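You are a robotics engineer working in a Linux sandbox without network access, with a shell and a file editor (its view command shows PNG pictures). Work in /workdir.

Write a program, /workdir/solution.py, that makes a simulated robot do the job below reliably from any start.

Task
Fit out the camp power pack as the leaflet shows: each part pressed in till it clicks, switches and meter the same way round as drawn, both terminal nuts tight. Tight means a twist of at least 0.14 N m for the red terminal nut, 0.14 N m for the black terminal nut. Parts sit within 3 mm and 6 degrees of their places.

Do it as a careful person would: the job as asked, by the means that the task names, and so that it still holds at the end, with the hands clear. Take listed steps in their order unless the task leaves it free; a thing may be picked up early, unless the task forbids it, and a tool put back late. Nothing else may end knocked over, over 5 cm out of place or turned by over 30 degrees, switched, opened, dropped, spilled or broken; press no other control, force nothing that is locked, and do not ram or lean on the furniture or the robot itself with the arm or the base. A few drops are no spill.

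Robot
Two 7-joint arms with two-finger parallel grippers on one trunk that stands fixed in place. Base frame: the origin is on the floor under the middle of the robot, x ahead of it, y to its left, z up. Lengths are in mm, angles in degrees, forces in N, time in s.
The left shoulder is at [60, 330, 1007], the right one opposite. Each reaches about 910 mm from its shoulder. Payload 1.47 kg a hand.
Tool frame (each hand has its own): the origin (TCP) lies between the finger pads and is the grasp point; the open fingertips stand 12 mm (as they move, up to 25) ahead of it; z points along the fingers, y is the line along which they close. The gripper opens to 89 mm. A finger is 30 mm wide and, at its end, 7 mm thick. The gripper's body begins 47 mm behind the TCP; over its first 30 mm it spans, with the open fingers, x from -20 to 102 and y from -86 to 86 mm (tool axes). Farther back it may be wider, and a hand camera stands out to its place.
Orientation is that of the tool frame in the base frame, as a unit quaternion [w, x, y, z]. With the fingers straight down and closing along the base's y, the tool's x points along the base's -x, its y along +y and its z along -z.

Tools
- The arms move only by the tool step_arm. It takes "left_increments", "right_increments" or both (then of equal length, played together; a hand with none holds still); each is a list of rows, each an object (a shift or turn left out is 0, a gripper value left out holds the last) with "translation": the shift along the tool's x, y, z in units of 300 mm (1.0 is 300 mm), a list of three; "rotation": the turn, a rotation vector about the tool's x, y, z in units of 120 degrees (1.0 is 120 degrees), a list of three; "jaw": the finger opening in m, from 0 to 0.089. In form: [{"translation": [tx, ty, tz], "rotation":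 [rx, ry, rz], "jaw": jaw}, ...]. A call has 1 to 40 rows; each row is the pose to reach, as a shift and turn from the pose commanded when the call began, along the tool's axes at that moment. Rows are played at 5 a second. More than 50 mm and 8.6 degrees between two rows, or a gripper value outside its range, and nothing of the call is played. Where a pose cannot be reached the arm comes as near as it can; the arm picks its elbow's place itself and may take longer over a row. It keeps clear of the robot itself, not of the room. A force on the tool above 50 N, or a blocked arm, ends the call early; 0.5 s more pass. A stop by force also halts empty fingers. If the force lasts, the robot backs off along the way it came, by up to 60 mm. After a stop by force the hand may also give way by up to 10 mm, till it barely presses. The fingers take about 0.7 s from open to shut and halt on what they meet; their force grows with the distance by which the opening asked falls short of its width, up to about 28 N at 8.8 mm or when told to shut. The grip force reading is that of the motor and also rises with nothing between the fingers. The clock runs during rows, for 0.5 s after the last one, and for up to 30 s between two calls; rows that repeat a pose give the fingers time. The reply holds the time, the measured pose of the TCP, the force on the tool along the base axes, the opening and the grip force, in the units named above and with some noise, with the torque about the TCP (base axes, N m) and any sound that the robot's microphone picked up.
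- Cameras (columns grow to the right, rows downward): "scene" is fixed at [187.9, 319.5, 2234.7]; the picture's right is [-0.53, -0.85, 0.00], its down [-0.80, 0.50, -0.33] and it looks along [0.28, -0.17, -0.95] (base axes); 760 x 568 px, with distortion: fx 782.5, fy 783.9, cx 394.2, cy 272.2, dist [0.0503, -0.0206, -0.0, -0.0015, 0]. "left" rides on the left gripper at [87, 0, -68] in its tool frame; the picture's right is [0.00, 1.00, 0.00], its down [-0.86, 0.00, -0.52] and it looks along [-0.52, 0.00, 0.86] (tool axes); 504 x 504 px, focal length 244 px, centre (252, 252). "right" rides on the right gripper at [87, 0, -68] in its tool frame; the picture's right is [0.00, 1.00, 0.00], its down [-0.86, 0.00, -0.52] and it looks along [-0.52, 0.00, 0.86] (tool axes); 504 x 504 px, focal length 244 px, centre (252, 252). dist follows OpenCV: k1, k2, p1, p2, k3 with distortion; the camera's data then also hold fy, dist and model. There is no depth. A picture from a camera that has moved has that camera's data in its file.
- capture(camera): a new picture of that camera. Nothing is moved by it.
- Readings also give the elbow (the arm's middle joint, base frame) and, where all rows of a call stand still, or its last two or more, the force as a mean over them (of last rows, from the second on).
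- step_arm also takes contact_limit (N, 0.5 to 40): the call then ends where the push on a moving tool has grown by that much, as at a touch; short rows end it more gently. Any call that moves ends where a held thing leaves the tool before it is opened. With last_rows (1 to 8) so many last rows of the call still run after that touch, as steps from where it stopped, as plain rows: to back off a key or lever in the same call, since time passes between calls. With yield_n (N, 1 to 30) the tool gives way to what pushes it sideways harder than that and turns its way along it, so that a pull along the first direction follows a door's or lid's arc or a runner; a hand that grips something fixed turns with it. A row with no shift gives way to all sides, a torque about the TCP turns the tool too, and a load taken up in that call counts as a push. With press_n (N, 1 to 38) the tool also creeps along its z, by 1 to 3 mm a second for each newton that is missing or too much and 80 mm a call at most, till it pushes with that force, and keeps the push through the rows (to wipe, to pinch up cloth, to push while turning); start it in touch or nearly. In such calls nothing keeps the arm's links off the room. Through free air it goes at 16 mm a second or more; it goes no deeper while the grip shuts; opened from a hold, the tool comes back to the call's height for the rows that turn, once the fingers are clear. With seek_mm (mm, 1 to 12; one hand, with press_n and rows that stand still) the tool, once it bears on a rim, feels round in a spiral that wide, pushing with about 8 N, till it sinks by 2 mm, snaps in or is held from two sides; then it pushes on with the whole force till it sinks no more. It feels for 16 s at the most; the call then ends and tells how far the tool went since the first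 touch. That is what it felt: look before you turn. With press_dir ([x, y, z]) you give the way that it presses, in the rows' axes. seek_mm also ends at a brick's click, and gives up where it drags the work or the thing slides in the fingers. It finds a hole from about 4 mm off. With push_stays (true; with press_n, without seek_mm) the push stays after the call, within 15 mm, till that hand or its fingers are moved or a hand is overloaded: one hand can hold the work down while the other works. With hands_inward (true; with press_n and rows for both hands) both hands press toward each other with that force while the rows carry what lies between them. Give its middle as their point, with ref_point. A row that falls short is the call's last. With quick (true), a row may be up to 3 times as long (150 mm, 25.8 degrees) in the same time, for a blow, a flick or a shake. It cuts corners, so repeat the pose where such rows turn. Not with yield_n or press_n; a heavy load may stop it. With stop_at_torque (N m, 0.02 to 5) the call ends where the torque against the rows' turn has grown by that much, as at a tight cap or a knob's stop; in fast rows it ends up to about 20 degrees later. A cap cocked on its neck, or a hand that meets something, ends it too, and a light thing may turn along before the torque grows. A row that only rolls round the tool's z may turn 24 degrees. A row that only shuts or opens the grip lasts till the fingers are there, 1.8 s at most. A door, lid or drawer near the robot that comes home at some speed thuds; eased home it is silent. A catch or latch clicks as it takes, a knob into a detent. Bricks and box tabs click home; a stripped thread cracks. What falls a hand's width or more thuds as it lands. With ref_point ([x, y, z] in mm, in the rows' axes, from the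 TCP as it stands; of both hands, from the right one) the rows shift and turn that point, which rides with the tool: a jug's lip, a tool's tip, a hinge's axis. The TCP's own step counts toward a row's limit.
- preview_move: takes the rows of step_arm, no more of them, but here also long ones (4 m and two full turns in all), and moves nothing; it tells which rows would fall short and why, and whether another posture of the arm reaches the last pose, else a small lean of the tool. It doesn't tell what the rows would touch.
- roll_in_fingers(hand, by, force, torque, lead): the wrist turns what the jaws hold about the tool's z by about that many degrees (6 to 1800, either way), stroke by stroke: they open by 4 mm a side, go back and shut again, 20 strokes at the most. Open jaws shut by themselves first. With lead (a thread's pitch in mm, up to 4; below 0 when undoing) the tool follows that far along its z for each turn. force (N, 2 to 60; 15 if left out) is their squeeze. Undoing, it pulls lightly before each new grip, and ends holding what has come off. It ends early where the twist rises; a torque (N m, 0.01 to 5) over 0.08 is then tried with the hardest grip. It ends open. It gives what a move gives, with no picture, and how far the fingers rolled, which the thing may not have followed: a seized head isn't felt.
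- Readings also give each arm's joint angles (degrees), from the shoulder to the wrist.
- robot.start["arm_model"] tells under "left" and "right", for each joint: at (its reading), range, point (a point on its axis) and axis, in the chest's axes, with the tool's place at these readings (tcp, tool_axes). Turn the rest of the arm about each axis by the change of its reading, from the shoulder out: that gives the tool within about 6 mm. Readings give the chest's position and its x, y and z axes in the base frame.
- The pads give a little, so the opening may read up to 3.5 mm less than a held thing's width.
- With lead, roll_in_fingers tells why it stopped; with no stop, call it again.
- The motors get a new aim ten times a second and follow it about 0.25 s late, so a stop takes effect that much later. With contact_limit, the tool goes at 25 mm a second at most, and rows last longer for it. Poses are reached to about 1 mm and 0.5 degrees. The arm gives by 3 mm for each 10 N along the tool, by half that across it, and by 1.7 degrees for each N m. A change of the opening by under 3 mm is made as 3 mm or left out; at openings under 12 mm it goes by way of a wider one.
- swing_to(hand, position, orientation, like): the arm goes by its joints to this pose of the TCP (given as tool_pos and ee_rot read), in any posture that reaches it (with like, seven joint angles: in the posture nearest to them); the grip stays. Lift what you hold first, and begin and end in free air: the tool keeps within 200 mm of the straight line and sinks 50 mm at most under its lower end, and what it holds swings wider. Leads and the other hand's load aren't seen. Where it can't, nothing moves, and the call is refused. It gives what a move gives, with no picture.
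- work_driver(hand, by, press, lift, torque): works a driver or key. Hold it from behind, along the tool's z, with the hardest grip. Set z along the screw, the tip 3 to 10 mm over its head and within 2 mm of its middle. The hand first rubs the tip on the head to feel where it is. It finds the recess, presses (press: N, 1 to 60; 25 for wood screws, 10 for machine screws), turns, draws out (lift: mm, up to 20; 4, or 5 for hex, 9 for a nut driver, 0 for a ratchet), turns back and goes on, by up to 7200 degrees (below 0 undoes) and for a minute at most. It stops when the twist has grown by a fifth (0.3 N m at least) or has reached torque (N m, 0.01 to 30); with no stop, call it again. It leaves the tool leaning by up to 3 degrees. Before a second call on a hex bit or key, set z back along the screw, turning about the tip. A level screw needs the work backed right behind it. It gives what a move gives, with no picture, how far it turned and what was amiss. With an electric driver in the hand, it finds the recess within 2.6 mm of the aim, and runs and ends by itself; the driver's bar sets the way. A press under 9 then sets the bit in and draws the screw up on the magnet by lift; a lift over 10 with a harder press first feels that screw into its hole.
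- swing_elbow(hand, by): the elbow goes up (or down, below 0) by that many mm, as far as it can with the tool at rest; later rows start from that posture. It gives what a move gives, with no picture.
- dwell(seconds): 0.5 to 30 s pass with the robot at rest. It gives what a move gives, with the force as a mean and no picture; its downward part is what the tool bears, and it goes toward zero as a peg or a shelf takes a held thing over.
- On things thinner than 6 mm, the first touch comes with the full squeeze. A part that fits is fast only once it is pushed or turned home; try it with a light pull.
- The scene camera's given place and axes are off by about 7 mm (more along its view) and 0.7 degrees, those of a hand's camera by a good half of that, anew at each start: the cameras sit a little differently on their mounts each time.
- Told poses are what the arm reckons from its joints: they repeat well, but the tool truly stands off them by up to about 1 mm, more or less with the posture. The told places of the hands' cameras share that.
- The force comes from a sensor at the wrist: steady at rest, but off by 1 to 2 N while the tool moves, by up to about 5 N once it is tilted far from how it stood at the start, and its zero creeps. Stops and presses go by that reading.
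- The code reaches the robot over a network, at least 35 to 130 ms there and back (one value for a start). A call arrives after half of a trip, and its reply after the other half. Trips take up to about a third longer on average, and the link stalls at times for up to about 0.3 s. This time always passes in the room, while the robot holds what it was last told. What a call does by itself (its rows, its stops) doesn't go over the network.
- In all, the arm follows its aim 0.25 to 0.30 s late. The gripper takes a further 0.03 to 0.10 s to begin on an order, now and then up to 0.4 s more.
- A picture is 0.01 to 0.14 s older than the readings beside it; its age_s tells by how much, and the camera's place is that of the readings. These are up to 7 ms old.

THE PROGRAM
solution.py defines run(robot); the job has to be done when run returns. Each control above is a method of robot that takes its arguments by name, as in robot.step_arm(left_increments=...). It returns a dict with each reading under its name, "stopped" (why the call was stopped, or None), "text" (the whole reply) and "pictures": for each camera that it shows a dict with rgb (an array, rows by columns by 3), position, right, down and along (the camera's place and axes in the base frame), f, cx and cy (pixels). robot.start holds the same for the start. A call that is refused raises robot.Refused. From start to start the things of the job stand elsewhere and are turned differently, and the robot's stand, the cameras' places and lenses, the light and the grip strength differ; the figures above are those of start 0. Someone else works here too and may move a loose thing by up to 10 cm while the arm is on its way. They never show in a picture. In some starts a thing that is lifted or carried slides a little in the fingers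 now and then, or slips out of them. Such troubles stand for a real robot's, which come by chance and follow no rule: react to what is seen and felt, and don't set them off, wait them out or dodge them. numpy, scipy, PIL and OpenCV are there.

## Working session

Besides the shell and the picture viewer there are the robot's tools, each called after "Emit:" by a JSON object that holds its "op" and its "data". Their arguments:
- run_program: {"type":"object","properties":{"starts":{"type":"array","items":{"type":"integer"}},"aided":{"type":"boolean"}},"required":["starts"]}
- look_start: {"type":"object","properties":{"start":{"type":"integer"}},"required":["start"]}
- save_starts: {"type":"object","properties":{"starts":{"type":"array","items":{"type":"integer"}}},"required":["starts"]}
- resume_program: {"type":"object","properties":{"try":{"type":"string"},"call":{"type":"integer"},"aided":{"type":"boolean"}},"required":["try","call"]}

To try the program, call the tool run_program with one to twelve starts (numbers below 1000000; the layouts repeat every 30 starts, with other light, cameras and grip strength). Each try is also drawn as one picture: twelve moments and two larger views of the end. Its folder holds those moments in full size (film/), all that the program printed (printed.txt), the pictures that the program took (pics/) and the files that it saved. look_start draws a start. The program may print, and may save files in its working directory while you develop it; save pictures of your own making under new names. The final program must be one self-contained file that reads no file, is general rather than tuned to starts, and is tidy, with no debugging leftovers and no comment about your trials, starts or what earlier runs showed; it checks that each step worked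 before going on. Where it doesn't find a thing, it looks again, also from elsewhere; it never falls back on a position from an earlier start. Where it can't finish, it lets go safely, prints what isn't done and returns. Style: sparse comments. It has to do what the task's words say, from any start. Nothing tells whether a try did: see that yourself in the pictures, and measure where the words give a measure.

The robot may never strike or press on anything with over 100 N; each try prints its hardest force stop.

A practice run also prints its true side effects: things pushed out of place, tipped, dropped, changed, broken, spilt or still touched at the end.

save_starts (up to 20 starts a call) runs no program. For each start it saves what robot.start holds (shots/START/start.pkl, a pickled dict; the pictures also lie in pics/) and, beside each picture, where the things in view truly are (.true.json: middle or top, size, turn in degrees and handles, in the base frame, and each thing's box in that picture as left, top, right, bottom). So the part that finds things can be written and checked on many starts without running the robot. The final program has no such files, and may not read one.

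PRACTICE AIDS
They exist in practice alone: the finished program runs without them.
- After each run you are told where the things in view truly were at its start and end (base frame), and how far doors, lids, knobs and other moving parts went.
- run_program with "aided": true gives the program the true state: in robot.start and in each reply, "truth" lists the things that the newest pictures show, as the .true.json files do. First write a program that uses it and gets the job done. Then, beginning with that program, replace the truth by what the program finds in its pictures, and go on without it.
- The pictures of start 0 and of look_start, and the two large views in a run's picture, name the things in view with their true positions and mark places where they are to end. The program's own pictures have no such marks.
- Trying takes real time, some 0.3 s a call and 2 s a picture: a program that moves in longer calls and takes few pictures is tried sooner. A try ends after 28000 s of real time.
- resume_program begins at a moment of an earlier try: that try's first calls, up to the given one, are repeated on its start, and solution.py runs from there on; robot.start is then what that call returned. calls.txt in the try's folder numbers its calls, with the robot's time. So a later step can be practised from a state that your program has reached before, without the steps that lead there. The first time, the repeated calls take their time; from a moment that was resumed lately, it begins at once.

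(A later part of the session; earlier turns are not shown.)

```bash
cd /workdir; cat src/g_world.py src/h_move.py src/j_watch.py
```

```text
# ---------------------------------------------------------------- what stands where

class Trouble(Exception):
    """A step did not work out."""


class Lost(Trouble):
    """A part cannot be found."""


class Thing:
    """A loose thing, or a part that has been fitted."""

    def __init__(self, kind, colour, T):
        self.kind, self.colour, self.pose = kind, colour, T
        self.fitted, self.fit, self.share = False, 0.0, 0.0

    def __str__(self):
        return f"{self.colour} {self.kind.name}"

    @property
    def middle(self):
        return apply(self.pose, self.kind.shape.middle)

    @property
    def rest(self):
        return int(np.argmax([rest[2, :3] @ self.pose[2, :3] for rest in self.kind.rests]))

    def blocks(self):
        return moved(self.kind.shape.blocks, self.pose)

    def bodies(self):
        return [apply(self.pose, s.points) for s in self.kind.shape.solids if not s.flat]


class Hold:
    """A thing in a hand: its pose in the tool frame, the opening that holds it, and how it would rest."""

    def __init__(self, thing, T, width, rest):
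        self.thing, self.pose, self.width, self.rest = thing, T, width, rest

    def blocks(self):
        return moved(self.thing.kind.shape.blocks, self.pose)


class World:
    """The table, the pack, the leaflet and the things round them, as last seen."""

    def __init__(self, shoulders):
        self.pack = self.leaflet = self.table = None
        self.things = []
        self.columns = np.array([block((x - 62, y - 62, TABLE), (x + 62, y + 62, z + 50)) for x, y, z in shoulders])

    def loose(self):
        return [t for t in self.things if not t.fitted]

    def within(self, P):
        """How far points lie inside the table's edge."""
        outline = np.float32(self.table[:, :2])
        return np.array([cv2.pointPolygonTest(outline, (float(x), float(y)), True) for x, y, _ in P])

    def fixtures(self):
        """Convex bodies that hide the table."""
        sheet = apply(self.leaflet, corners((-218, -4, -3), (218, 300, 0)))
        under = apply(self.leaflet, corners((-218, 0, 0), (218, 430, 0))) * (1, 1, 0) + TABLE * EZ
        case = apply(self.pack, corners((-162, -102, -PACK_HEIGHT), (162, 102, 0)))
        return ([np.vstack([sheet, under]), case] + list(block_corners(moved(PACK.blocks[1:], self.pack)))
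                + [body for t in self.things if t.fitted for body in t.bodies()])

    def obstacles(self, skip=None, floor=TABLE):
        """Blocks for all that stands in the way, but for a thing or a list of things."""
        skip = skip if isinstance(skip, list) else [skip]
        if self.pack is None:
            return np.concatenate([[block((-500, -2000, 0), (2000, 2000, 1005))], self.columns])
        out = [[block((-500, -2000, 0), (2000, 2000, floor))], self.columns, moved(PACK.blocks, self.pack)]
        if self.leaflet is None:
            out.append(moved(block((-420, 180, -85), (420, 700, 180))[None], self.pack))
        else:
            out.append(moved(block((-222, -4, -12), (222, 305, 4))[None], self.leaflet))
        return np.concatenate(out + [t.blocks() for t in self.things if t not in skip])


# ---------------------------------------------------------------- getting about

OVER_ALL = TABLE + 42.0


class Mover(Body):
    """Takes the hands from place to place, clear of everything known."""

    def __init__(self, robot):
        super().__init__(robot)
        self.world = World([self.arms[h].shoulder for h in HANDS])
        self.held = dict.fromkeys(HANDS)
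        self.hints, self.balked = [], {hand: [] for hand in HANDS}

    def beside(self, hand):
        """The other arm and what it holds."""
        far = other(hand)
        load = [moved(self.held[far].blocks(), self.tool(far))] if self.held[far] else []
        return np.concatenate([self.blocks(far)] + load)

    def room(self, hand, T, q, obstacles):
        """Clearance of the hand, its load and its arm at poses T with postures q."""
        load = [self.held[hand].blocks()] if self.held[hand] else []
        blocks = np.concatenate([hand_blocks(self.opening(hand))] + load)
        groups = moved(blocks, np.asarray(T).reshape(-1, 4, 4))
        if q is not None:
            groups = np.concatenate([groups, self.arms[hand].links(q)], 1)
        return clearance(groups, obstacles)

    def raised(self, hand, T, q, level):
        """The pose lifted to a height, drawn in where the arm is stretched, and its posture."""
        rise = level - T[2, 3]
        if rise < 2:
            return T, q
        outward = unit((T[:3, 3] - self.arms[hand].shoulder) * (1, 1, 0))
        poses = [shift(*(rise * (EZ - pull * outward))) @ T for pull in (0, 0.25, 0.6, -0.3)]
        postures, strain = self.arms[hand].solve(poses, q)
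        best = np.argmin(strain + (0, 0.5, 1, 1))
        return (poses[best], postures[best]) if np.isfinite(strain[best]) else (None, None)

    def route(self, hand, goal, q, margin=20.0):
        """Lowest way to a pose: straight up, a swing of the joints, straight down."""
        arm, start = self.arms[hand], self.tool(hand)
        coarse, fine = (np.concatenate([self.world.obstacles(floor=z), self.beside(hand)]) for z in (OVER_ALL, TABLE))
        low, high = sorted((start[2, 3], goal[2, 3]))
        for level in np.r_[np.arange(low, high, 45), high + np.array([0, 30, 60, 100, 150, 210, 280])]:
            up, q_up = self.raised(hand, start, self.joints(hand), level)
            over, q_over = self.raised(hand, goal, q, level)
            if up is None or over is None:
                continue
            path = np.linspace(q_up, q_over, 3 + int(np.abs(q_over - q_up).max() / 3))
            T = arm.forward(path)[0]
            astray = np.linalg.norm(T[:, :3, 3] - np.linspace(up[:3, 3], over[:3, 3], len(T)), axis=1).max()
            if astray > 190 or T[:, 2, 3].min() < min(up[2, 3], over[2, 3]) - 45:
                continue
            if self.room(hand, T, path, coarse).min() < margin:
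                continue
            legs = [self.room(hand, [blend(a, b, t) for t in np.linspace(0, 1, 9)], None, fine)
                    for a, b in ((start, up), (goal, over))]
            if all(leg.min() > min(leg[0], 4) - 1 for leg in legs):
                return up, over, q_over
        return None

    def travel(self, hand, goal, q=None):
        if q is None:
            q, strain = (a[0] for a in self.arms[hand].solve(goal))
            if not np.isfinite(strain):
                raise Trouble("out of reach")
        if max(gap(self.tool(hand), goal)) < 1:
            return
        way = self.route(hand, goal, q)
        if way is None:
            self.by_way_of_home(hand, q)
            way = self.route(hand, goal, q)
        if way is None:
            self.balked[hand].append(goal)
            raise Trouble("no free way")
        self.follow(hand, *way)
        if gap(way[1], goal)[0] > 1:
            self.go(hand, goal)

    def follow(self, hand, up, over, q):
        if gap(self.tool(hand), up)[0] > 1:
            self.go(hand, up)
        for share in (1.0, 0.5, 1.0, 0.5, 1.0):
            posture = self.joints(hand) + share * (q - self.joints(hand))
            goal = over if share == 1 else self.arms[hand].forward(posture[None])[0][0]
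            try:
                self.check(hand, self.swing(hand, goal, posture), goal)
            except self.robot.Refused:
                continue
            if share == 1:
                return
        self.balked[hand].append(over)
        raise Trouble("the arm refused the swing")

    def by_way_of_home(self, hand, toward):
        """Goes to a roomy posture halfway, for moves that no single swing makes."""
        arm = self.arms[hand]
        for share, (q2, q4) in itertools.product((0.5, 0.0), ((0, 95), (-20, 115), (-15, 85))):
            middle = self.joints(hand) + share * (toward - self.joints(hand))
            q = np.array([middle[0] + middle[2], q2, 0, q4, 0, 180 - q2 - q4, middle[6]])
            way = self.route(hand, arm.forward(q[None])[0][0], q)
            if way is not None:
                return self.follow(hand, *way)

    def check(self, hand, reply, goal=None):
        """Raises Trouble if the hand has lost its load or has not got to the goal."""
        hold = self.held[hand]
        if hold and self.opening(hand) < hold.width - 4:
            self.held[hand] = None
            self.hints.append(self.tool(hand)[:3, 3])
            raise Trouble(f"the {hold.thing} slipped out of the fingers")
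        if goal is not None and (reply["stopped"] or np.any(np.array(gap(self.tool(hand), goal)) > (6, 3))):
            self.balked[hand].append(goal)
            raise Trouble(f"the {hand} arm stopped short ({reply['stopped']})")

    def go(self, hand, goal, speed=200.0, **options):
        self.check(hand, self.line(hand, goal, speed, **options), goal)

    def park(self, hand):
        arm = self.arms[hand]
        side = np.sign(arm.shoulder[1])
        spot = arm.shoulder * (1, 1, 0) + (190, 280 * side, 1060)
        if np.linalg.norm(self.tool(hand)[:3, 3] - spot) > 20:
            self.travel(hand, pose(tool_axes(56 * side), spot))

    def look(self, hand, target, distance, sides, tilts=(31, 15, 0)):
        """Takes a picture of a spot from the first of these ways that is open."""
        poses = []
        for tilt, side in itertools.product(tilts, sides):
            R = tool_axes(side, tilt)
            poses.append(pose(R, target - R @ (LENS[:3, 3] + distance * LENS[:3, 2])))
        q, strain = self.arms[hand].solve(poses)
        obstacles = np.concatenate([self.world.obstacles(None, OVER_ALL), self.beside(hand)])
        free = self.room(hand, poses, q, obstacles) > 22
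        for k in np.argsort(strain + 0.25 * np.arange(len(poses)))[:12]:
            if free[k] and np.isfinite(strain[k]):
                try:
                    self.travel(hand, poses[k], q[k])
                except Trouble:
                    continue
                return self.picture(hand)
        return None


# ---------------------------------------------------------------- keeping watch

TABLE_SPOTS = ((70, 150, 350), (60, -190, 300), (280, -130, 300), (300, 110, 300), (510, 90, 300), (520, -130, 300))
SIDES = np.array([0, 25, -25, 50, -50, 90, -90, 180])


class Watcher(Planner):
    """Keeps what is known of the scene up to date."""

    def survey(self):
        world = self.world
        views = [self.view(hand, self.robot.start) for hand in HANDS]
        for _ in range(3):
            self.spot_pack(views)
            close, wide = [], []
            for hand in HANDS[::-1]:
                self.park(other(hand))
                close += self.look_round_pack(hand)
                wide += self.look_over_table(hand)
            world.pack = calibrate(close, world.pack, (10, 7, 5, 3, 2, 1.5))
            if support([Outline(v, PACK, world.pack) for v in close]) > 0.4:
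                break
            views = close
        else:
            raise Trouble("the pack does not look as expected")
        for view in wide:
            view.update()
        learn_grey(close + wide, world.pack)
        world.table, world.leaflet, _ = find_table(close + wide, world.pack)
        self.take_stock(close + wide)

    def spot_pack(self, views):
        """Finds the pack in these pictures, or else in new ones from above."""
        for y in (120, -120, 260, -260, None):
            pack, score = find_pack(views) if views else (None, 0.0)
            if score > 0.55:
                self.world.pack = calibrate(views, pack, (6, 4, 3))
                return
            if y is not None:
                hand = HANDS[y < 0]
                self.park(other(hand))
                views = [v for v in [self.look(hand, np.array([540, y, TABLE]), 440, SIDES)] if v]
        raise Trouble("the pack is not to be seen")

    def look_round_pack(self, hand):
        pack, side = self.world.pack, -np.sign(self.arms[hand].shoulder[1])
        out = heading(pack[:3, 3] - self.arms[hand].shoulder)
        views = [self.look(hand, apply(pack, (side * x, y, 0)), distance, sides, tilts) for x, y, distance, sides, tilts in (
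            (40, 60, 400, (heading(pack[:3, 1]), out), (31, 40)),
            (40, 0, 230, (out + 90, out + 60, out + 40), (31, 20, 10)),
            (40, 30, 250, (out + 150, out + 180), (0, -10, -20)),
            (60, -20, 170, (out - 90, out - 60, out - 40), (31, 20, 10)))]
        return [v for v in views if v]

    def look_over_table(self, hand, turn=0):
        pack, side = self.world.pack, -np.sign(self.arms[hand].shoulder[1])
        views = [self.look(hand, apply(pack, (side * x, y, -PACK_HEIGHT)), distance,
                           heading(pack[:3, 1]) + turn + SIDES, (31, 42, 18, 5)) for x, y, distance in TABLE_SPOTS]
        return [v for v in views if v]

    def take_stock(self, views):
        world = self.world
        world.things = [t for t in world.things if t.fitted]
        world.things += discover([Sight(v, world) for v in views], apply(world.pack, (0, 100, 0)), 660, by_kind(self.missing()))

    def missing(self):
        """What the kit has and is not accounted for."""
        out = list(STOCK)
        for thing in self.world.things + [hold.thing for hold in self.held.values() if hold]:
            if (thing.kind, thing.colour) in out:
                out.remove((thing.kind, thing.colour))
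        return out

    def review(self, views, centre, radius=130.0, target=None):
        """Brings the things round a spot up to date; returns those that the views bear out."""
        world, seen = self.world, []
        sights = [Sight(view, world) for view in views]
        for sight, thing in itertools.product(sights, world.loose()):
            sight.take(thing)
        for sight, hand in itertools.product(sights, HANDS):
            if self.held[hand]:
                sight.hidden |= sight.view.mask([apply(self.tool(hand) @ self.held[hand].pose, self.held[hand].thing.kind.shape.points)], 4)
        for thing in sorted(world.loose(), key=lambda t: t is target):
            if np.linalg.norm((thing.middle - centre)[:2]) < radius + thing.kind.radius / 2:
                seen += [thing] if self.confirm(sights, thing, thing is target) else []
        wanted = {**by_kind([(t.kind, t.colour) for t in world.loose()]), **by_kind(self.missing())}
        for thing in discover(sights, centre, radius, wanted):
            twins = [t for t in world.loose() if (t.kind, t.colour) == (thing.kind, thing.colour) and t not in seen
                     and np.linalg.norm(t.middle - thing.middle) < 125]
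            if (thing.kind, thing.colour) not in self.missing():
                if not twins or thing.fit < 0.45:
                    continue
                world.things.remove(twins[0])
            world.things.append(thing)
            seen.append(thing)
        return seen

    def confirm(self, sights, thing, closely):
        """Corrects a thing's pose, or forgets the thing if its place is bare; True if it was seen."""
        chosen = best_sights(sights, thing.middle, thing.kind.radius, thing)
        gain, area, unseen = explained(chosen, thing, thing)
        if area <= (0.6 if closely else 1.5) * unseen:
            return False
        best = Thing(thing.kind, thing.colour, thing.pose)
        value = worth(chosen, best, thing)
        if not value or best.fit < (0.7 if closely else 0.45):
            rival, more = identify(sights, thing.middle, {thing.kind: [thing.colour]}, thing)
            if more > 1.15 * value:
                best, value = rival, more
        if value:
            thing.pose, thing.fit = best.pose, best.fit
        elif gain < -0.1 * area:
            self.forget(thing)
        for sight in sights:
            del sight.taken[thing]
            if thing in self.world.things:
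                sight.take(thing)
        return value > 0

    def forget(self, thing):
        self.world.things.remove(thing)
        self.hints.append(thing.middle)

    def look_at(self, spot, distance, radius, target=None):
        """Looks down on a spot from two sides and reviews what lies there."""
        hand = min(HANDS, key=lambda h: np.linalg.norm(spot - self.arms[h].shoulder) + 1000 * bool(self.held[h]))
        self.park(other(hand))
        spot = np.array([*spot[:2], TABLE])
        out = heading(spot - self.arms[hand].shoulder)
        views = [self.look(hand, spot, distance, out + turn + SIDES, tilts) for turn, tilts in ((0, (31, 42, 18)), (75, (10, 25)))]
        return self.review([v for v in views if v], spot, radius, target) if any(views) else []

    def candidates(self, kind, colour):
        """The loose parts of a kind and colour; if none is known, they are looked for."""
        for sweeps in (0, 0, 0, 1, 2, None):
            found = [t for t in self.world.loose() if t.kind is kind and t.colour == colour]
            if found:
                return found
            if sweeps == 0 and self.hints:
                self.look_at(self.hints.pop(), 300, 240)
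            elif sweeps:
                views = []
                for hand in HANDS:
                    self.park(other(hand))
                    views += self.look_over_table(hand, 70 * (sweeps - 1))
                self.take_stock(views)
        raise Lost(f"the {colour} {kind.name} is not to be seen")

    def sight_pack(self, view, guess):
        """The pack's pose as a close view shows it."""
        world = self.world
        covering = [apply(guess @ inv(world.pack), body) for t in world.things if t.fitted for body in t.bodies()]
        covering += [apply(self.tool(h) @ hold.pose, hold.thing.kind.shape.points) for h, hold in self.held.items() if hold]
        hidden = view.hidden | view.mask(covering, 3)

        def outlines(T):
            return [Outline(view, PACK, T, hidden=hidden)]

        pack = refine(outlines, PACK, guess, (1, 1, 0.7, 0.02, 0.02, 0.2), (5, 3, 2, 1.5))
        return pack, support(outlines(pack))

    def locate(self, hand, view, ground="table", sigma=(0.8, 0.2, 0.4, 0.2, 0.5, 0.3)):
        """Corrects where a part sits in the fingers; returns how well the view bears that out."""
        hold, tool = self.held[hand], self.tool(hand)
        thing, shape = hold.thing, hold.thing.kind.shape
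        screens = np.concatenate([self.blocks(h)[:13] for h in HANDS] + [moved(PACK.blocks[:1], self.world.pack)])

        def outlines(T):
            return [Outline(view, shape, T, thing.colour, ground=ground, screens=screens)]

        def fitted(start, sigma, reaches):
            T = refine(outlines, shape, start, sigma, reaches, tool[:3, :3])
            return support(outlines(T)), T

        sigma = np.add(sigma, (0, 0, 0, 0, 0, 3.0 * (thing.kind in (USB, METER))))
        score, best = fitted(tool @ hold.pose, sigma, (5, 3.5, 2, 1.5))
        hold.pose = inv(tool) @ best
        return score
```

```bash
cd /workdir; cat src/k_hands.py src/b_models.py
```

```text
# ---------------------------------------------------------------- taking, passing and laying down

class Handler(Watcher):
    """Takes things from the table, passes them between the hands and lays them down."""

    def __init__(self, robot):
        super().__init__(robot)
        self.zero = {h: self.force(h) for h in HANDS}

    def load(self, hand):
        return self.force(hand) - self.zero[hand]

    def bear(self, hand, force):
        """Moves the arm's aim so that the tool pushes straight down with a force."""
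        step = self.arms[hand].give(self.joints(hand)) @ (self.load(hand) * (0.7, 0.7, 1) - force * EZ)
        tool = self.tool(hand)
        goal = pose(rotvec(np.radians(step[3:])) @ tool[:3, :3], tool[:3, 3] + step[:3])
        self.check(hand, self.play(hand, [blend(tool, goal, 0.5), goal], hold=1))

    def unload(self, hand, limit=3.5):
        for _ in range(3):
            if np.linalg.norm(self.load(hand)) > limit:
                self.bear(hand, 0.0)

    def feel(self, hand, goal, limit=4.0):
        """Moves gently toward a pose; True if the tool touched something on the way."""
        reply = self.line(hand, goal, 25, contact_limit=limit)
        self.check(hand, reply)
        return bool(reply["stopped"])

    def lower(self, hand, depth):
        return self.feel(hand, shift(z=-depth) @ self.tool(hand))

    def rise(self, hand, height):
        self.go(hand, shift(z=height) @ self.tool(hand), 100)

    def open_to(self, hand, opening):
        change = abs(self.opening(hand) - opening)
        if 1.2 < change < 3.5:
            self.jaws(hand, opening + 8)
        if change > 1.2:
            self.jaws(hand, opening)

    def grip(self, hand, thing, grasp):
        """Comes in along the fingers and shuts them; returns where the thing then sits in them."""
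        goal, self.zero[hand] = thing.pose @ grasp.pose, self.force(hand)
        stand_off = goal @ shift(z=-STAND_OFF)
        self.go(hand, goal @ shift(z=-45), 100)
        if self.feel(hand, goal, 5.0) and gap(self.tool(hand), goal)[0] > 2.5:
            self.line(hand, stand_off, 100)
            raise Trouble(f"the fingers met something on their way to the {thing}")
        miss = (inv(self.tool(hand)) @ goal)[:3, 3] * (1, 0, 1)
        opening = self.opening(hand)
        self.jaws(hand, grasp.width - 12 if grasp.snug else 0)
        if not (grasp.width - 3.5 if grasp.snug else 5) < self.opening(hand) < grasp.width + 3.5:
            self.jaws(hand, opening)
            self.line(hand, stand_off, 100)
            raise Trouble(f"the fingers did not close on the {thing} as expected")
        return shift(*miss) @ inv(grasp.pose)

    def let_go(self, hand, play):
        """Opens the fingers; returns the thing, with the pose that it is left in."""
        hold, self.held[hand] = self.held[hand], None
        hold.thing.pose = self.tool(hand) @ hold.pose
        self.jaws(hand, hold.width + play)
        return hold.thing

    def close_in(self, kind, colour):
        """Brings a hand before the thing that is to be taken next, until a picture bears out the plan."""
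        stay, looked = None, False
        for _ in range(8):
            things = self.candidates(kind, colour)
            plan = self.plan(things, stay)
            if isinstance(plan, Slide) or not np.isfinite(plan.cost):
                if looked and plan.thing:
                    return plan
                if looked:
                    raise Trouble(f"there is no way to take the {colour} {kind.name}")
                thing = plan.thing or things[0]
                self.look_at(thing.middle, 190, 160, thing)
                stay, looked = None, True
                continue
            hand, thing, before = plan.hand, plan.thing, plan.pose
            self.park(other(hand))
            self.open_to(hand, plan.opening)
            self.travel(hand, before @ shift(z=-STAND_OFF), plan.q)
            seen = self.review([self.picture(hand)], thing.middle, target=thing)
            if thing not in seen:
                if thing in self.world.things and thing not in self.look_at(thing.middle, 190, 130, thing):
                    self.forget(thing)
                elif thing in self.world.things and np.all(np.array(gap(plan.pose, before)) < (3, 5)):
                    self.travel(hand, plan.pose @ shift(z=-STAND_OFF), plan.q)
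                    return plan
                stay = None
                continue
            change = np.array(gap(plan.pose, before))
            if stay and np.all(change < (1, 2)) or np.all(change < (8, 10)) and np.isfinite(
                    self.rate(hand, [plan.pose], plan.opening, margin=-0.5)[1][0]):
                return plan
            stay = hand
        raise Trouble(f"the {colour} {kind.name} is not where it seemed to be")

    def fetch(self, kind, colour):
        """Lifts a part, moving it or others about first where that is needed; returns the hand."""
        for _ in range(9):
            plan = self.close_in(kind, colour)
            if isinstance(plan, Slide):
                self.slide(plan)
                continue
            self.take(plan)
            if plan.target is None:
                return plan.hand
            self.lay_down(plan.hand, plan.target)
        raise Trouble(f"the {colour} {kind.name} cannot be brought within reach")

    def slide(self, plan):
        hand, thing, start = plan.hand, plan.thing, plan.start
        if plan.means == "stick":
            self.stick_hand = hand
            try:
                self.fetch(COVER, "clear")
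            finally:
                self.stick_hand = None
        else:
            self.jaws(hand, 0)
        self.park(other(hand))
        self.travel(hand, shift(z=35) @ start)
        self.zero[hand] = self.force(hand)
        landed = self.lower(hand, 43) and self.tool(hand)[2, 3] < start[2, 3] + 5
        if landed:
            self.play(hand, [shift(z=-2.0 if plan.means == "drag" else 2.2) @ self.tool(hand)], hold=1)
            before = self.tool(hand)[:3, 3]
            self.feel(hand, shift(*plan.move) @ self.tool(hand), 10.0)
            gone = (self.tool(hand)[:3, 3] - before) @ unit(plan.move) - 9 * (plan.means != "drag")
            thing.pose = shift(*(max(gone, 0) * unit(plan.move))) @ thing.pose
            if plan.means != "drag":
                self.line(hand, shift(*(-6 * unit(plan.move))) @ self.tool(hand))
        self.check(hand, self.line(hand, shift(z=50) @ self.tool(hand), 100))
        if self.held[hand]:
            self.set_aside(hand)
        if thing not in self.look_at(thing.middle, 220, 160, thing) and thing in self.world.things:
            self.forget(thing)

    def take(self, plan):
        hand, thing = plan.hand, plan.thing
        in_hand = self.grip(hand, thing, plan.grasp)
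        self.world.things.remove(thing)
        self.held[hand] = Hold(thing, in_hand, plan.grasp.width if plan.grasp.snug else self.opening(hand),
                               thing.kind.rests[thing.rest])
        self.rise(hand, 45)

    def lay_down(self, hand, target):
        """Sets what a hand holds on the table at a pose, and looks how it lies."""
        hold = self.held[hand]
        self.travel(hand, shift(z=50) @ target @ inv(hold.pose))
        view = self.picture(hand)
        self.review([view], target[:3, 3])
        self.locate(hand, view)
        if clearance(moved(hold.thing.kind.shape.blocks, target[None]), self.world.obstacles(floor=TABLE - 100))[0] < 6:
            raise Trouble("the spot on the table is taken")
        self.zero[hand] = self.force(hand)
        self.lower(hand, 56)
        thing = self.let_go(hand, PLAY[0])
        thing.pose = pose(target[:3, :3], (*thing.pose[:2, 3], target[2, 3]))
        self.world.things.append(thing)
        self.go(hand, self.tool(hand) @ shift(z=-STAND_OFF), 100)
        self.review([self.picture(hand)], thing.middle, target=thing)

    def set_aside(self, hand):
        """Lays down what a hand holds, wherever there is room."""
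        hold = self.held[hand]
        hold.thing.pose = self.tool(hand) @ hold.pose
        spots, cost = self.free_spots(hold.thing)
        poses, cost = self.berths(hold.thing, hold.rest, spots, cost + self.far_from(hand, spots) + self.far_from(other(hand), spots) / 3)
        for lift in (0, 5, 15) if len(poses) else ():
            total = cost + self.rate(hand, shift(z=lift) @ poses @ inv(hold.pose), hold.width + PLAY[0])[1]
            if np.isfinite(total.min()):
                return self.lay_down(hand, poses[np.argmin(total)])
        raise Trouble(f"there is no room for the {hold.thing}")

    def hand_over(self, giver):
        """Passes a part that is held by its foot to the other hand, which takes it by its head."""
        taker, hold = other(giver), self.held[giver]
        thing, last = hold.thing, None
        for _ in range(4):
            cost, grasp, X, q = self.passing(giver, thing.kind, inv(hold.pose), hold.width, last is not None)
            if not np.isfinite(cost):
                raise Trouble(f"there is no way to hand over the {thing}")
            stand_off = X @ grasp.pose @ shift(z=-STAND_OFF)
            if last is not None and np.all(np.array(gap(stand_off, last)) < (6, 7)):
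                break
            if q is not None:
                self.park(taker)
                self.travel(giver, X @ inv(hold.pose), q[giver])
            self.open_to(taker, grasp.width + 12)
            self.travel(taker, stand_off, q and q[taker])
            self.locate(giver, self.picture(giver))
            view = self.picture(taker)
            self.check(giver, self.now)
            self.locate(giver, view, sigma=(1.3, 1.3, 1.3, 0.5, 0.5, 0.5))
            if thing.kind is SWITCH:
                self.read_switch(giver, view)
            last = stand_off
        else:
            raise Trouble(f"the {thing} does not stay put in the fingers")
        thing.pose = self.tool(giver) @ hold.pose
        self.held[taker] = Hold(thing, self.grip(taker, thing, grasp), grasp.width, pose())
        self.let_go(giver, 8)
        self.go(giver, self.tool(giver) @ shift(z=-STAND_OFF), 100)
        self.check(taker, self.now)

    def read_switch(self, hand, view):
        """Tells from a switch's face which way round it is, and its colour."""
        hold = self.held[hand]
        T = self.tool(hand) @ hold.pose
        patch = np.array([(x, y, 29.5) for x in np.linspace(-3, 3, 5) for y in np.linspace(-3, 3, 9)])
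        ends = [view.read(view.project(apply(T, patch + (0, y, 0)))[None])[0] for y in (7.5, -7.5, 0)]
        white = [np.sort(rgb.min(1) / rgb.max(1))[-12:].mean() for rgb in ends[:2]]
        if abs(white[0] - white[1]) < 0.12:
            raise Trouble("the switch's mark is not to be seen")
        if white[1] > white[0]:
            hold.pose = hold.pose @ pose(rot(EZ, 180))
            hold.rest = hold.rest @ pose(rot(EZ, 180))
        like = likeness(ends[2][None])
        colour = max(by_kind(STOCK)[SWITCH], key=lambda name: like[name].mean())
        if colour != hold.thing.colour and like[colour].mean() > 0.3:
            hold.thing.colour = colour
            raise Trouble(f"this is the {colour} switch")


# ---------------------------------------------------------------- the kit

TABLE, PACK_HEIGHT = 740.0, 85.0

# Colours as multiples of the table's; "paint" stands for the colour of the single part.
COLOURS = {name: np.array(rgb) for name, rgb in dict(
    table=(1, 1, 1), face=(0.85, 0.85, 0.9), black=(0.33, 0.33, 0.35), white=(1.4, 1.4, 1.4),
    grey=(1.1, 1.1, 1.1), red=(1.25, 0.42, 0.38), green=(0.38, 0.87, 0.47), blue=(0.52, 0.73, 1.1),
    yellow=(1.4, 1.25, 0.4), orange=(1.4, 0.85, 0.4), wood=(1.15, 0.97, 0.7), hole=(0.42, 0.28, 0.24),
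    glass=(0.55, 0.52, 0.52), brass=(1.3, 1.1, 0.35), clear=(0.95, 1.0, 1.05), case=(0.8, 0.38, 0.22), paper=(1.3, 1.28, 1.28)).items()}


class Kind:
    """A kind of thing, its z axis as when fitted.

    `downs`: rough directions that may point down at rest. `turns`: how many ways round look
    alike (0: any). `foot` and `head`: the solid to grip at either end, and the height that
    the pads must stay under or over. `sink`: depth of its lower end under the pack's face.
    """

    def __init__(self, name, solids, downs, turns, foot=None, head=None, sink=0.0):
        self.name, self.shape, self.turns = name, Shape(solids), turns
        self.foot, self.head, self.sink = foot, head, sink
        facets = ConvexHull(self.shape.points).equations
        self.rests = []
        for down in downs:
            facet = facets[np.argmax(facets[:, :3] @ unit(down))]
            R = Rotation.align_vectors([-EZ], [facet[:3]])[0].as_matrix()
            middle = R @ self.shape.middle
            self.rests.append(pose(R, (-middle[0], -middle[1], -facet[3])))
        self.usual = sum(abs(rest[2, 0]) > 0.9 for rest in self.rests[:2]) if abs(self.rests[0][2, 0]) > 0.9 else 1
        self.radius = float(np.linalg.norm(self.shape.points - self.shape.middle, axis=1).max())
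        self.ways = [(k, yaw) for k, rest in enumerate(self.rests)
                     for yaw in np.arange(0, 360 / (turns or 360) if abs(rest[2, 2]) > 0.99 else 360,
                                          15 if self.radius < 50 else 5)]


def outlet(name, turns, marks):
    solids = [disc(28, (0, 17), "paint", chamfer=(1.2, 0)), disc(36, (17, 29), "paint", chamfer=(0, 1))]
    return Kind(name, solids + marks, [-EZ, (1, 0, -0.25), EZ], turns, (0, 15.0), (1, 19.0), 16.5)


NUT = Kind("nut", [disc(28, (0, 18), "paint"), disc(10.5, 18, "hole")],
           [-EZ, EX], 0, (0, 15.0), (0, 4.0), -5.0)
LIGHTER = outlet("lighter outlet", 0, [disc(23.2, 29, "white"), disc(20.7, 29.05, "black")])
USB = outlet("USB outlet", 2, [box(11.6, 4, 29, "black", (0, y)) for y in (-5, 5)])
METER = outlet("volt meter", 1, [box(24, 11, 29, "glass", (0, 4.8))])
SWITCH = Kind("switch", [box(18, 26, (0, 17), "black", chamfer=(1.2, 0)), box(24, 32, (17, 26), "black"),
                         box(17, 24, (26, 29.5), "paint"), box(10, 3.5, 29.5, "white", (0, 7.5))],
              [(1, 0, -0.19), (-1, 0, -0.19), -EZ, (0, 1, -0.19), (0, -1, -0.19), EZ],
              1, (0, 15.0), (1, 18.7), 16.0)
RELAY = Kind("relay", [box(22, 22, (0, 12), "black", chamfer=(1.2, 0)), box(28, 28, (12, 37), "paint")],
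             [EX, -EZ, EZ], 4, (1, 22.0), (1, 26.0), 11.6)
FUSE = Kind("fuse", [box(9, 29, (12, 34), "paint", chamfer=(1.3, 0))]
            + [box(0.9, 8, (0, 12), "white", (0, y)) for y in (-8, 8)],
            [EX, EY, EZ], 2, (0, 21.5), (0, 25.0), 18.0)
COVER = Kind("cover", [box(190, 42, (0, 24), "paint")], [-EZ], 2, (0, 6.0), (0, 10.0))
KEY = Kind("key", [disc(14, (0, 17), "paint", chamfer=(1.2, 0)), disc(24, (17, 21), "paint"),
                   box(33.5, 7.6, (21, 41), "paint", chamfer=(0.8, 0.8))],
           [(0, 1, 0.4), EX, EZ, -EZ], 2, (0, 15.0), (2, 25.0), 17.0)
RACK = Kind("rack", [box(240, 56, (0, 22), "paint")]
            + [box(11, 31, 22, "hole", (x, 0)) for x in range(-100, 101, 40)], [-EZ], 2)
BLOCK = Kind("block", [box(50, 50, (0, 24), "paint"), disc(16, 24, "hole")], [-EZ], 4)

# The leaflet's steps in order: kind, colour, and place on the pack's face.
STEPS = ([(NUT, "red", 75, 68), (NUT, "black", 135, 68), (LIGHTER, "black", -130, 68),
          (LIGHTER, "black", -80, 68), (USB, "blue", -30, 68), (METER, "white", 20, 68)]
         + [(SWITCH, c, -130 + 45 * k, 6) for k, c in enumerate(("blue", "yellow", "green", "red"))]
         + [(RELAY, "grey", 60, 6), (RELAY, "grey", 115, 6)]
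         + [(FUSE, c, -130 + 31 * k, -62)
            for k, c in enumerate(("yellow", "yellow", "green", "orange", "red", "blue"))]
         + [(COVER, "clear", -52.5, -62), (KEY, "red", 115, -62)])


def pack_shape():
    """The empty pack; its origin is the middle of its face, x runs along the rows."""
    solids = [box(320, 200, (-PACK_HEIGHT, 0), "face")]
    solids += [disc(6, 0, "white", (x, y)) for x in (-154.4, 154.4) for y in (-94.2, 94.2)]
    solids += [box(195, 3, (0, 5), "black", (-52.5, -62 + y)) for y in (-23.6, 23.6)]
    solids += [box(3, 44.2, (0, 5), "black", (-52.5 + x, -62)) for x in (-96, 96)]
    for kind, colour, x, y in STEPS:
        if kind is NUT:
            solids += [disc(28, (0, 5), colour, (x, y)), disc(8, (5, 17), "brass", (x, y), (0, 1))]
        elif kind is SWITCH:
            solids += [box(18.7, 26.7, 0, "hole", (x, y)), box(22, 5, 0, colour, (x, y - 21))]
        elif kind is RELAY:
            solids += [box(22.7, 22.7, 0, "black", (x, y))]
        elif kind is FUSE:
            solids += [box(9.65, 29.6, 0, "hole", (x, y)), box(6, 7, 0, colour, (x - 11, y - 32.7))]
        elif kind is not COVER:
            solids += [disc(14.7 if kind is KEY else 28.7, 0, "hole", (x, y))]
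    return Shape(solids, 2.5)


PACK = pack_shape()

# The leaflet on its stand; the origin is the middle of its lower edge.
LEAFLET = Shape([box(420, 297, (-3, 0), "paper", (0, 148.5))], 6.0)
LEAFLET_SLOPE = 60.0
```

```bash
cd /workdir; cat src/c_view.py src/e_stock.py
```

```text
# ---------------------------------------------------------------- pictures

class Camera:
    """What has been learnt about one hand camera."""

    def __init__(self):
        self.offset = np.zeros(6)
        self.grey = None


class View:
    """One picture, with colours scaled so that the table is 1."""

    def __init__(self, picture, camera, tool, robot):
        self.camera, self.tool, self.robot = camera, tool, robot
        self.rgb = picture["rgb"]
        self.f, self.centre = picture["f"], np.array([picture["cx"], picture["cy"]])
        u, _, vt = np.linalg.svd(np.column_stack([picture["right"], picture["down"], picture["along"]]))
        self.told = pose(u @ vt, picture["position"])
        self.size = np.array(self.rgb.shape[1::-1])
        self.nudge = np.zeros(3)
        self.update()

    def placed(self, offset, nudge):
        return shift(*nudge) @ self.told @ pose(rotvec(offset[3:]), offset[:3])

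    def update(self):
        self.pose = self.placed(self.camera.offset, self.nudge)
        self.eye = self.pose[:3, 3]
        grey = self.camera.grey if self.camera.grey is not None else np.median(self.rgb, (0, 1))
        self.image = cv2.GaussianBlur((self.rgb / grey).astype(np.float32), (0, 0), 0.6)
        self.hidden = self.mask(block_corners(self.robot), 2)

    def project(self, P, T=None):
        T = self.pose if T is None else T
        local = (P - T[:3, 3]) @ T[:3, :3]
        return local[..., :2] / np.maximum(local[..., 2:], 1e-3) * self.f + self.centre - 0.5

    def rays(self, uv):
        flat = (np.asarray(uv, float) + 0.5 - self.centre) / self.f
        return np.concatenate([flat, np.ones_like(flat[..., :1])], -1) @ self.pose[:3, :3].T

    def on_plane(self, uv, z):
        d = self.rays(uv)
        return self.eye + d * ((z - self.eye[2]) / np.minimum(d[..., 2:], -1e-3))

    def inside(self, uv, margin=2):
        return np.all((uv >= margin) & (uv <= self.size - 1 - margin), axis=-1)

    def shows(self, P, hidden):
        uv = self.project(P)
        px = np.clip(np.round(uv), 0, self.size - 1).astype(int)
        return self.inside(uv, 4) & ((P - self.eye) @ self.pose[:3, 2] > 20) & ~hidden[px[..., 1], px[..., 0]]

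    def read(self, uv, image=None, method=cv2.INTER_LINEAR):
        uv = np.asarray(uv, np.float32)
        if not uv.size:
            return np.zeros(uv.shape[:2] + (3,))
        return cv2.remap(self.image if image is None else image, uv[..., 0], uv[..., 1], method,
                         borderMode=cv2.BORDER_REPLICATE)

    def hull(self, P):
        depth = (P - self.eye) @ self.pose[:3, 2] - 10
        if np.any(depth < 0):
            i, j = np.nonzero((depth[:, None] > 0) & (depth < 0))
            P = np.vstack([P[depth > 0], P[i] + (P[j] - P[i]) * (depth[i] / (depth[i] - depth[j]))[:, None]])
        return cv2.convexHull(self.project(P).astype(np.float32))[:, 0]

    def mask(self, bodies, grow=0):
        """Pixels covered by convex bodies, each given by its points."""
        out = np.zeros(self.rgb.shape[:2], np.uint8)
        for P in bodies:
            if np.any((P - self.eye) @ self.pose[:3, 2] > 10):
                cv2.fillConvexPoly(out, np.round(self.hull(P) * 16).astype(np.int32), 1, shift=4)
        if grow:
            out = cv2.dilate(out, cv2.getStructuringElement(cv2.MORPH_ELLIPSE, (2 * grow + 1,) * 2))
        return out > 0


class Outline:
    """The edges of a shape that a view should show, and the colour step expected across each.

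    Edges are left out where the mask `hidden` covers them, or blocks in `screens` stand before them.
    """

    def __init__(self, view, shape, T, paint=None, hidden=None, ground="table", screens=None):
        eye = apply(inv(T), view.eye)
        sight = shape.sample - eye
        facing = np.einsum("nij,nj->ni", shape.faces, unit(sight)) < -0.03
        rim = facing[:, 0] != facing[:, 1]
        flat = np.array([s.flat for s in shape.solids])[shape.owner]
        keep = np.where(flat, facing[:, 1], rim | (facing.all(1) & shape.sharp))
        P = apply(T, shape.sample)
        uv = view.project(P)
        if screens is None:
            keep &= view.shows(P, view.hidden if hidden is None else hidden)
        else:
            keep &= view.shows(P, np.zeros_like(view.hidden))
            keep[keep] = first_hit(screens, view.eye, P[keep] - view.eye) > 1
        i = np.flatnonzero(keep)
        reach = np.linalg.norm(sight[i], axis=1)
        i = i[shape.cast(eye, sight[i])[0] > 1 - 0.3 / reach]
        along = view.project(P[i] + shape.tangent[i] @ T[:3, :3].T * 0.2) - uv[i]
        long_enough = np.linalg.norm(along, axis=1) > 0.06 * view.f / np.linalg.norm(sight[i], axis=1)
        i, along = i[long_enough], unit(along[long_enough])
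        self.view, self.index, self.points = view, i, shape.sample[i]
        self.uv, self.normal = uv[i], np.c_[along[:, 1], -along[:, 0]]
        palette = np.array([COLOURS[s.tint(paint)] for s in shape.solids] + [COLOURS[ground]])
        sides = [shape.cast(eye, view.rays(self.uv + sign * 1.3 * self.normal) @ T[:3, :3])[1] for sign in (1, -1)]
        step = self.steps(palette, *sides)
        self.step, self.known = unit(step), np.linalg.norm(step, axis=1) > 0.3

    @staticmethod
    def steps(palette, ahead, behind):
        return palette[ahead] - palette[behind]

    def strength(self, ahead, behind):
        """How plainly colours on the two sides of each edge, at several places, show that edge."""
        slope = ahead - behind
        return np.where(self.known[:, None], np.einsum("nsc,nc->ns", slope, self.step), np.linalg.norm(slope, axis=2))

    def search(self, reach):
        """Finds each edge across its line; returns the image points and their weights."""
        s = np.arange(-reach - 0.5, reach + 0.6, 0.25)
        values = self.view.read(self.uv[:, None] + self.normal[:, None] * s[:, None], method=cv2.INTER_CUBIC)
        strength, s = self.strength(values[:, 4:], values[:, :-4]), s[2:-2]
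        best = (strength * np.exp(-0.35 * (s / reach) ** 2)).argmax(1)
        rows = np.arange(len(best))
        for _ in range(3):
            best = np.clip(best, 1, len(s) - 2)
            best += np.sign(strength[rows, best + 1] - strength[rows, best - 1]).astype(int) * (
                np.maximum(strength[rows, best + 1], strength[rows, best - 1]) > strength[rows, best])
        peak = (best > 0) & (best < len(s) - 1)
        best = np.clip(best, 1, len(s) - 2)
        a, b, c = (strength[rows, best + k] for k in (-1, 0, 1))
        self.offset = s[best] + 0.25 * np.clip(0.5 * (a - c) / np.minimum(a - 2 * b + c, -1e-6), -1, 1)
        self.weight = peak * np.clip((b - 0.025) / 0.12, 0, 1) * np.where(self.known, 1.0, 0.5)
        self.found = self.uv + self.normal * self.offset[:, None]
        return self

    def error(self, T, camera=None):
        return ((self.view.project(apply(T, self.points), camera) - self.found) * self.normal).sum(1)

    def support(self):
        """Share of the expected edges that the picture shows in their place."""
        if len(self.uv) < 8:
            return 0.0
        self.search(2.0)
        full = np.where(self.known, 1.0, 0.25)
        hit = np.minimum(self.weight * 2.5, 1) * np.exp(-(self.offset / 0.9) ** 2)
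        return float((hit * full).sum() / full.sum())


class ShadedOutline(Outline):
    """The outline of a part in the hand's shadow, before a ground of any brightness."""

    @staticmethod
    def steps(palette, ahead, behind):
        shade = np.log(palette + 0.12)
        step = shade[ahead] - shade[behind]
        on_rim, black = (ahead < 0) != (behind < 0), shade[np.maximum(ahead, behind)].max(1) < -0.6
        return step - step.mean(1, keepdims=True) * (on_rim & ~black)[:, None]

    def strength(self, ahead, behind):
        slope = np.log((np.maximum(ahead, 0) + 0.12) / (np.maximum(behind, 0) + 0.12))
        step = (self.step * self.known[:, None])[:, None]
        along = (slope * step).sum(2)
        return along + np.where(self.known, 0.3, 0.8)[:, None] * np.linalg.norm(slope - along[..., None] * step, axis=2)


def support(outlines):
    return float(np.average([o.support() for o in outlines], weights=[len(o.uv) + 1 for o in outlines]))


def refine(outlines, shape, T, sigma, reaches=(4, 3, 2, 1.5), axes=None):
    """Moves a pose until the shape's edges meet those in the pictures.

    `outlines(T)` gives the outlines at a pose; `sigma` is the doubt about the given pose,
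    in mm along and degrees about `axes` through the shape's middle.
    """
    frame = pose(np.eye(3) if axes is None else axes, apply(T, shape.middle))
    local = inv(frame) @ T
    sigma = np.asarray(sigma, float)

    def at(x):
        return frame @ pose(rotvec(np.radians(x[3:])), x[:3]) @ local

    x = np.zeros(6)
    for reach in reaches:
        lines = [o.search(reach) for o in outlines(at(x)) if len(o.uv) >= 4]
        if not lines:
            break
        weight = np.concatenate([o.weight for o in lines])

        def errors(x):
            return np.concatenate([o.error(at(x)) for o in lines])

        J = np.column_stack([(errors(x + d) - errors(x)) / 0.02 for d in np.eye(6) * 0.02])
        for scale in np.linspace(reach * 0.5, max(0.35, reach * 0.22), 4):
            r = errors(x)
            w = weight / (1 + (r / scale) ** 2) ** 2 / 0.8 ** 2
            H = J.T @ (J * w[:, None]) + np.diag(sigma ** -2)
            x = x - np.linalg.solve(H, J.T @ (w * r) + x / sigma ** 2)
    return at(x)


# ---------------------------------------------------------------- finding the loose things

HUES = dict(red=(2, 8), orange=(25, 7), wood=(35, 8), yellow=(47, 8), green=(125, 25), blue=(221, 16))
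SEEDS = list(HUES) + ["black", "white", "clear"]
STOCK = [step[:2] for step in STEPS] + [(RACK, "wood"), (BLOCK, "wood")]


def by_kind(pairs):
    return {kind: list(dict.fromkeys(c for k, c in pairs if k is kind)) for kind, _ in pairs}


def likeness(rgb):
    """How much each pixel looks like each colour, on a ground that is 1."""
    hue, sat, value = np.moveaxis(cv2.cvtColor(np.maximum(rgb, 1e-3), cv2.COLOR_RGB2HSV), -1, 0)
    blueness = (rgb[..., 2] - rgb[..., 0]) / np.maximum(value, 0.3)
    vivid, dull = ramp(sat, 0.15, 0.3) * ramp(value, 0.25, 0.45), ramp(sat, 0.28, 0.16)
    out = {name: vivid * ramp(np.abs(wrap(hue - centre)), 1.7 * width, width) for name, (centre, width) in HUES.items()}
    out["black"] = ramp(value, 0.9, 0.6) * ramp(sat * value, 0.18, 0.1)
    out["hole"] = ramp(value, 0.72, 0.55)
    out["white"] = out["grey"] = dull * ramp(value, 0.35, 0.5) * (0.75 + ramp(np.abs(value - 1), 0.03, 0.07) / 4)
    out["clear"] = ramp(blueness, 0.02, 0.05) * dull * ramp(value, 0.6, 0.72)
    out["bright"] = dull * ramp(value, 1.05, 1.12)
    out["bare"] = ramp(sat, 0.2, 0.1) * ramp(value, 0.58, 0.88) * (1 - out["bright"])
    return out


def gains(rgb):
    """For each colour, how much better it explains each pixel than the bare ground does."""
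    like = likeness(rgb)
    out = {name: 1.25 * value - 0.25 - 0.75 * like["bare"] - 0.25 * like["bare"] * value
           for name, value in like.items()}
    out["grey"] = out["grey"] - 0.6 * like["black"]
    out["white"] = out["white"] - like["black"]
    out["glass"] = 0.6 - 1.4 * like["bright"] - 0.4 * like["bare"]
    out["clear"] = like["grey"] * (1 - like["hole"]) * (2 * like["clear"] - 1)
    return out


class Sight:
    """A view of the table, evened out so that the bare table is 1 all over."""

    def __init__(self, view, world):
        self.view = view
        self.hidden = view.hidden | ~view.mask([world.table]) | view.mask(world.fixtures(), 3)
        small = cv2.resize(view.image, None, fx=1 / 6, fy=1 / 6, interpolation=cv2.INTER_AREA)
        shown = cv2.resize(np.float32(self.hidden), small.shape[1::-1], interpolation=cv2.INTER_AREA) == 0
        light = np.ones(3, np.float32)
        for tint, dark, blur in ((0.1, 0.7, 40), (0.035, 0.85, 12), (0.025, 0.9, 5), (0.02, 0.92, 4)):
            ratio = small / light
            value = ratio.mean(2)
            bare = np.float32(shown & (np.ptp(ratio, axis=2) < tint) & (value > dark) & (value * dark < 1))[..., None]
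            light = ((cv2.GaussianBlur(small * bare, (0, 0), blur) + 0.01 * light)
                     / (cv2.GaussianBlur(bare, (0, 0), blur)[..., None] + 0.01))
        self.image = view.image / cv2.resize(light, view.image.shape[1::-1])
        self.taken = {}

    def covered(self, but=None):
        return np.any([self.hidden] + [mask for thing, mask in self.taken.items() if thing is not but], 0)

    def take(self, thing):
        grow = 2 + int(1.5 * self.view.f / np.linalg.norm(thing.middle - self.view.eye))
        self.taken[thing] = self.view.mask(thing.bodies(), grow)

    def sample(self, P, but=None):
        """Colours at points, and which of the points are shown."""
        return self.view.read(self.view.project(P), self.image), self.view.shows(P, self.covered(but))


def best_sights(sights, spot, radius, but=None, count=3):
    """The views that show a spot best."""
    P = square(spot, 4, radius / 4)
    worth = np.array([(s.view.shows(P, s.covered(but)).mean() * (s.view.eye - spot)[2]) ** 2
                      / np.sum((s.view.eye - spot) ** 2) ** 2 for s in sights])
    return [sights[k] for k in np.argsort(-worth)[:count] if worth[k] > 0.15 * worth.max()]


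def labels(view, shape, T, P):
    """Which solid a view should show at each of the points."""
    return shape.cast(apply(inv(T), view.eye), (P.reshape(-1, 3) - view.eye) @ T[:3, :3])[1]


def match(sights, kind, colours, spot, but=None):
    """For each way that a kind can rest, its likeliest rough poses near a spot: (score, thing)."""
    shape = kind.shape
    cell, half, reach = kind.radius / 15, 21, 13
    centre = np.array([*spot[:2], TABLE + 12])
    poses = [pose(rot(EZ, yaw), (*spot[:2], TABLE)) @ kind.rests[k] for k, yaw in kind.ways]
    scores = np.zeros((len(poses), len(colours), (2 * reach + 1) ** 2), np.float32)
    for sight in sights:
        rgb, shown = sight.sample(square(centre, half + reach, cell), but)
        gain = gains(rgb)
        seen = np.array([labels(sight.view, shape, T, square(centre, half, cell)) for T in poses])
        for name in {s.colour for s in shape.solids}:
            template = np.float32(np.isin(seen, [i for i, s in enumerate(shape.solids) if s.colour == name]))
            for k, colour in enumerate(colours if name == "paint" else [name]):
                windows = sliding_window_view(np.float32(gain[colour] * shown), (2 * half + 1,) * 2)
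                product = template @ windows.reshape(scores.shape[2], -1).T
                scores[:, slice(k, k + 1) if name == "paint" else slice(None)] += product[:, None]
    steps, out = square(np.zeros(3), reach, cell).reshape(-1, 3), []
    for rest in range(len(kind.rests)):
        mine = [way for way, (k, _) in enumerate(kind.ways) if k == rest]
        for _ in range(2):
            if mine:
                way, k, at = np.unravel_index(np.argmax(scores[mine]), scores[mine].shape)
                out.append((scores[mine[way], k, at] * cell ** 2 * (1.0 if rest < kind.usual else 0.85),
                            Thing(kind, colours[k], shift(*steps[at]) @ poses[mine[way]])))
                mine = [w for w in mine if abs(wrap(kind.ways[w][1] - kind.ways[mine[way]][1])) > 20]
    return out


def explained(sights, thing, but=None):
    """The area that a thing explains better than the bare table, the area shown and the area hidden."""
    cell = thing.kind.radius / 24
    P = square(thing.middle, 36, cell)
    total = area = unseen = 0.0
    for sight in sights:
        rgb, shown = sight.sample(P, but)
        gain, seen = gains(rgb), labels(sight.view, thing.kind.shape, thing.pose, P).reshape(shown.shape)
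        for i, solid in enumerate(thing.kind.shape.solids):
            total += gain[solid.tint(thing.colour)][shown & (seen == i)].sum()
        area += (shown & (seen >= 0)).sum()
        unseen += (~shown & (seen >= 0)).sum()
    return np.array([total, area, unseen]) * cell ** 2


def settle(sights, thing, but=None):
    """Fits a resting thing's pose to its edges."""
    shape, hidden = thing.kind.shape, [s.covered(but) for s in sights]
    nearest = min(np.linalg.norm(s.view.eye - thing.middle) for s in sights)
    first = float(np.clip((2 + thing.kind.radius / 30) * sights[0].view.f / nearest, 2.5, 7))
    thing.pose = refine(lambda T: [Outline(s.view, shape, T, thing.colour, h) for s, h in zip(sights, hidden)],
                        shape, thing.pose, (2, 2, 0.01, 0.01, 0.01, 8), np.geomspace(first, 1.5, 4))
    return thing


def worth(sights, thing, but=None):
    """Settles a thing's pose and tells how well the views bear it out; 0 if they do not."""
    gain, area, unseen = explained(sights, settle(sights, thing, but), but) / len(sights)
    thing.fit = support([Outline(s.view, thing.kind.shape, thing.pose, thing.colour, s.covered(but)) for s in sights])
    thing.share = gain / max(area, 1)
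    plain = thing.fit > 0.3 and thing.share > 0.2 or thing.fit > 0.12 and thing.kind is COVER and thing.share > 0.4
    return gain * (thing.fit + 0.1) if plain and area > 0.6 * unseen else 0.0


def identify(sights, spot, kinds, but=None):
    """The thing that best explains what the views show at a spot, if any does, and its worth."""
    found = []
    for kind, colours in kinds.items():
        chosen = best_sights(sights, spot, kind.radius, but)
        rough = match(chosen, kind, colours, spot, but) if chosen else []
        if rough and kind.radius > 50:
            chosen = best_sights(sights, rough[0][1].middle, kind.radius, but) or chosen
            rough = match(chosen, kind, colours, rough[0][1].middle, but)
        found += [(score / len(chosen), thing, chosen) for score, thing in rough]
    found.sort(key=lambda entry: -entry[0])
    rated = [(thing, worth(chosen, thing, but)) for score, thing, chosen in found[:7] if score > 0.6 * found[0][0]]
    return max([(None, 0.0)] + rated, key=lambda entry: entry[1])


def discover(sights, centre, radius, wanted):
    """Finds the things round a spot that are not accounted for yet."""
    cell = 3.0
    P = square((*centre[:2], TABLE + 10), int(radius / cell), cell)
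    likes, weights = [], []
    for sight in sights:
        rgb, shown = sight.sample(P)
        like = likeness(rgb)
        like["white"], like["black"] = like["bright"], like["black"] * like["hole"]
        likes.append(np.float16([like[name] for name in SEEDS]))
        weights.append(shown * np.float32((300 / np.linalg.norm(P - sight.view.eye, axis=2)) ** 4))
    total = np.maximum(sum(weights), 0.3)
    tried, found = np.zeros(total.shape, bool), []
    maps = None
    while True:
        if maps is None:
            maps = sum(like * (w * s.view.shows(P, s.covered())) for like, w, s in zip(likes, weights, sights)) / total
            maps = ndimage.gaussian_filter(maps, (0, 2, 2))
        strength = maps.sum(0) * ~tried
        at = np.unravel_index(np.argmax(strength), strength.shape)
        if strength[at] < 0.35:
            return found
        present = {name for name, value in zip(SEEDS, maps[(slice(None), *at)]) if value > 0.2 * strength[at]}
        kinds = {kind: colours for kind, colours in wanted.items()
                 if present & {s.tint(c) for s in kind.shape.solids for c in colours if not s.flat}}
        tried |= np.linalg.norm(P - P[at], axis=2) < 14
        thing = identify(sights, P[at], kinds)[0]
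        if thing:
            found.append(thing)
            maps = None
            for sight in sights:
                sight.take(thing)
```

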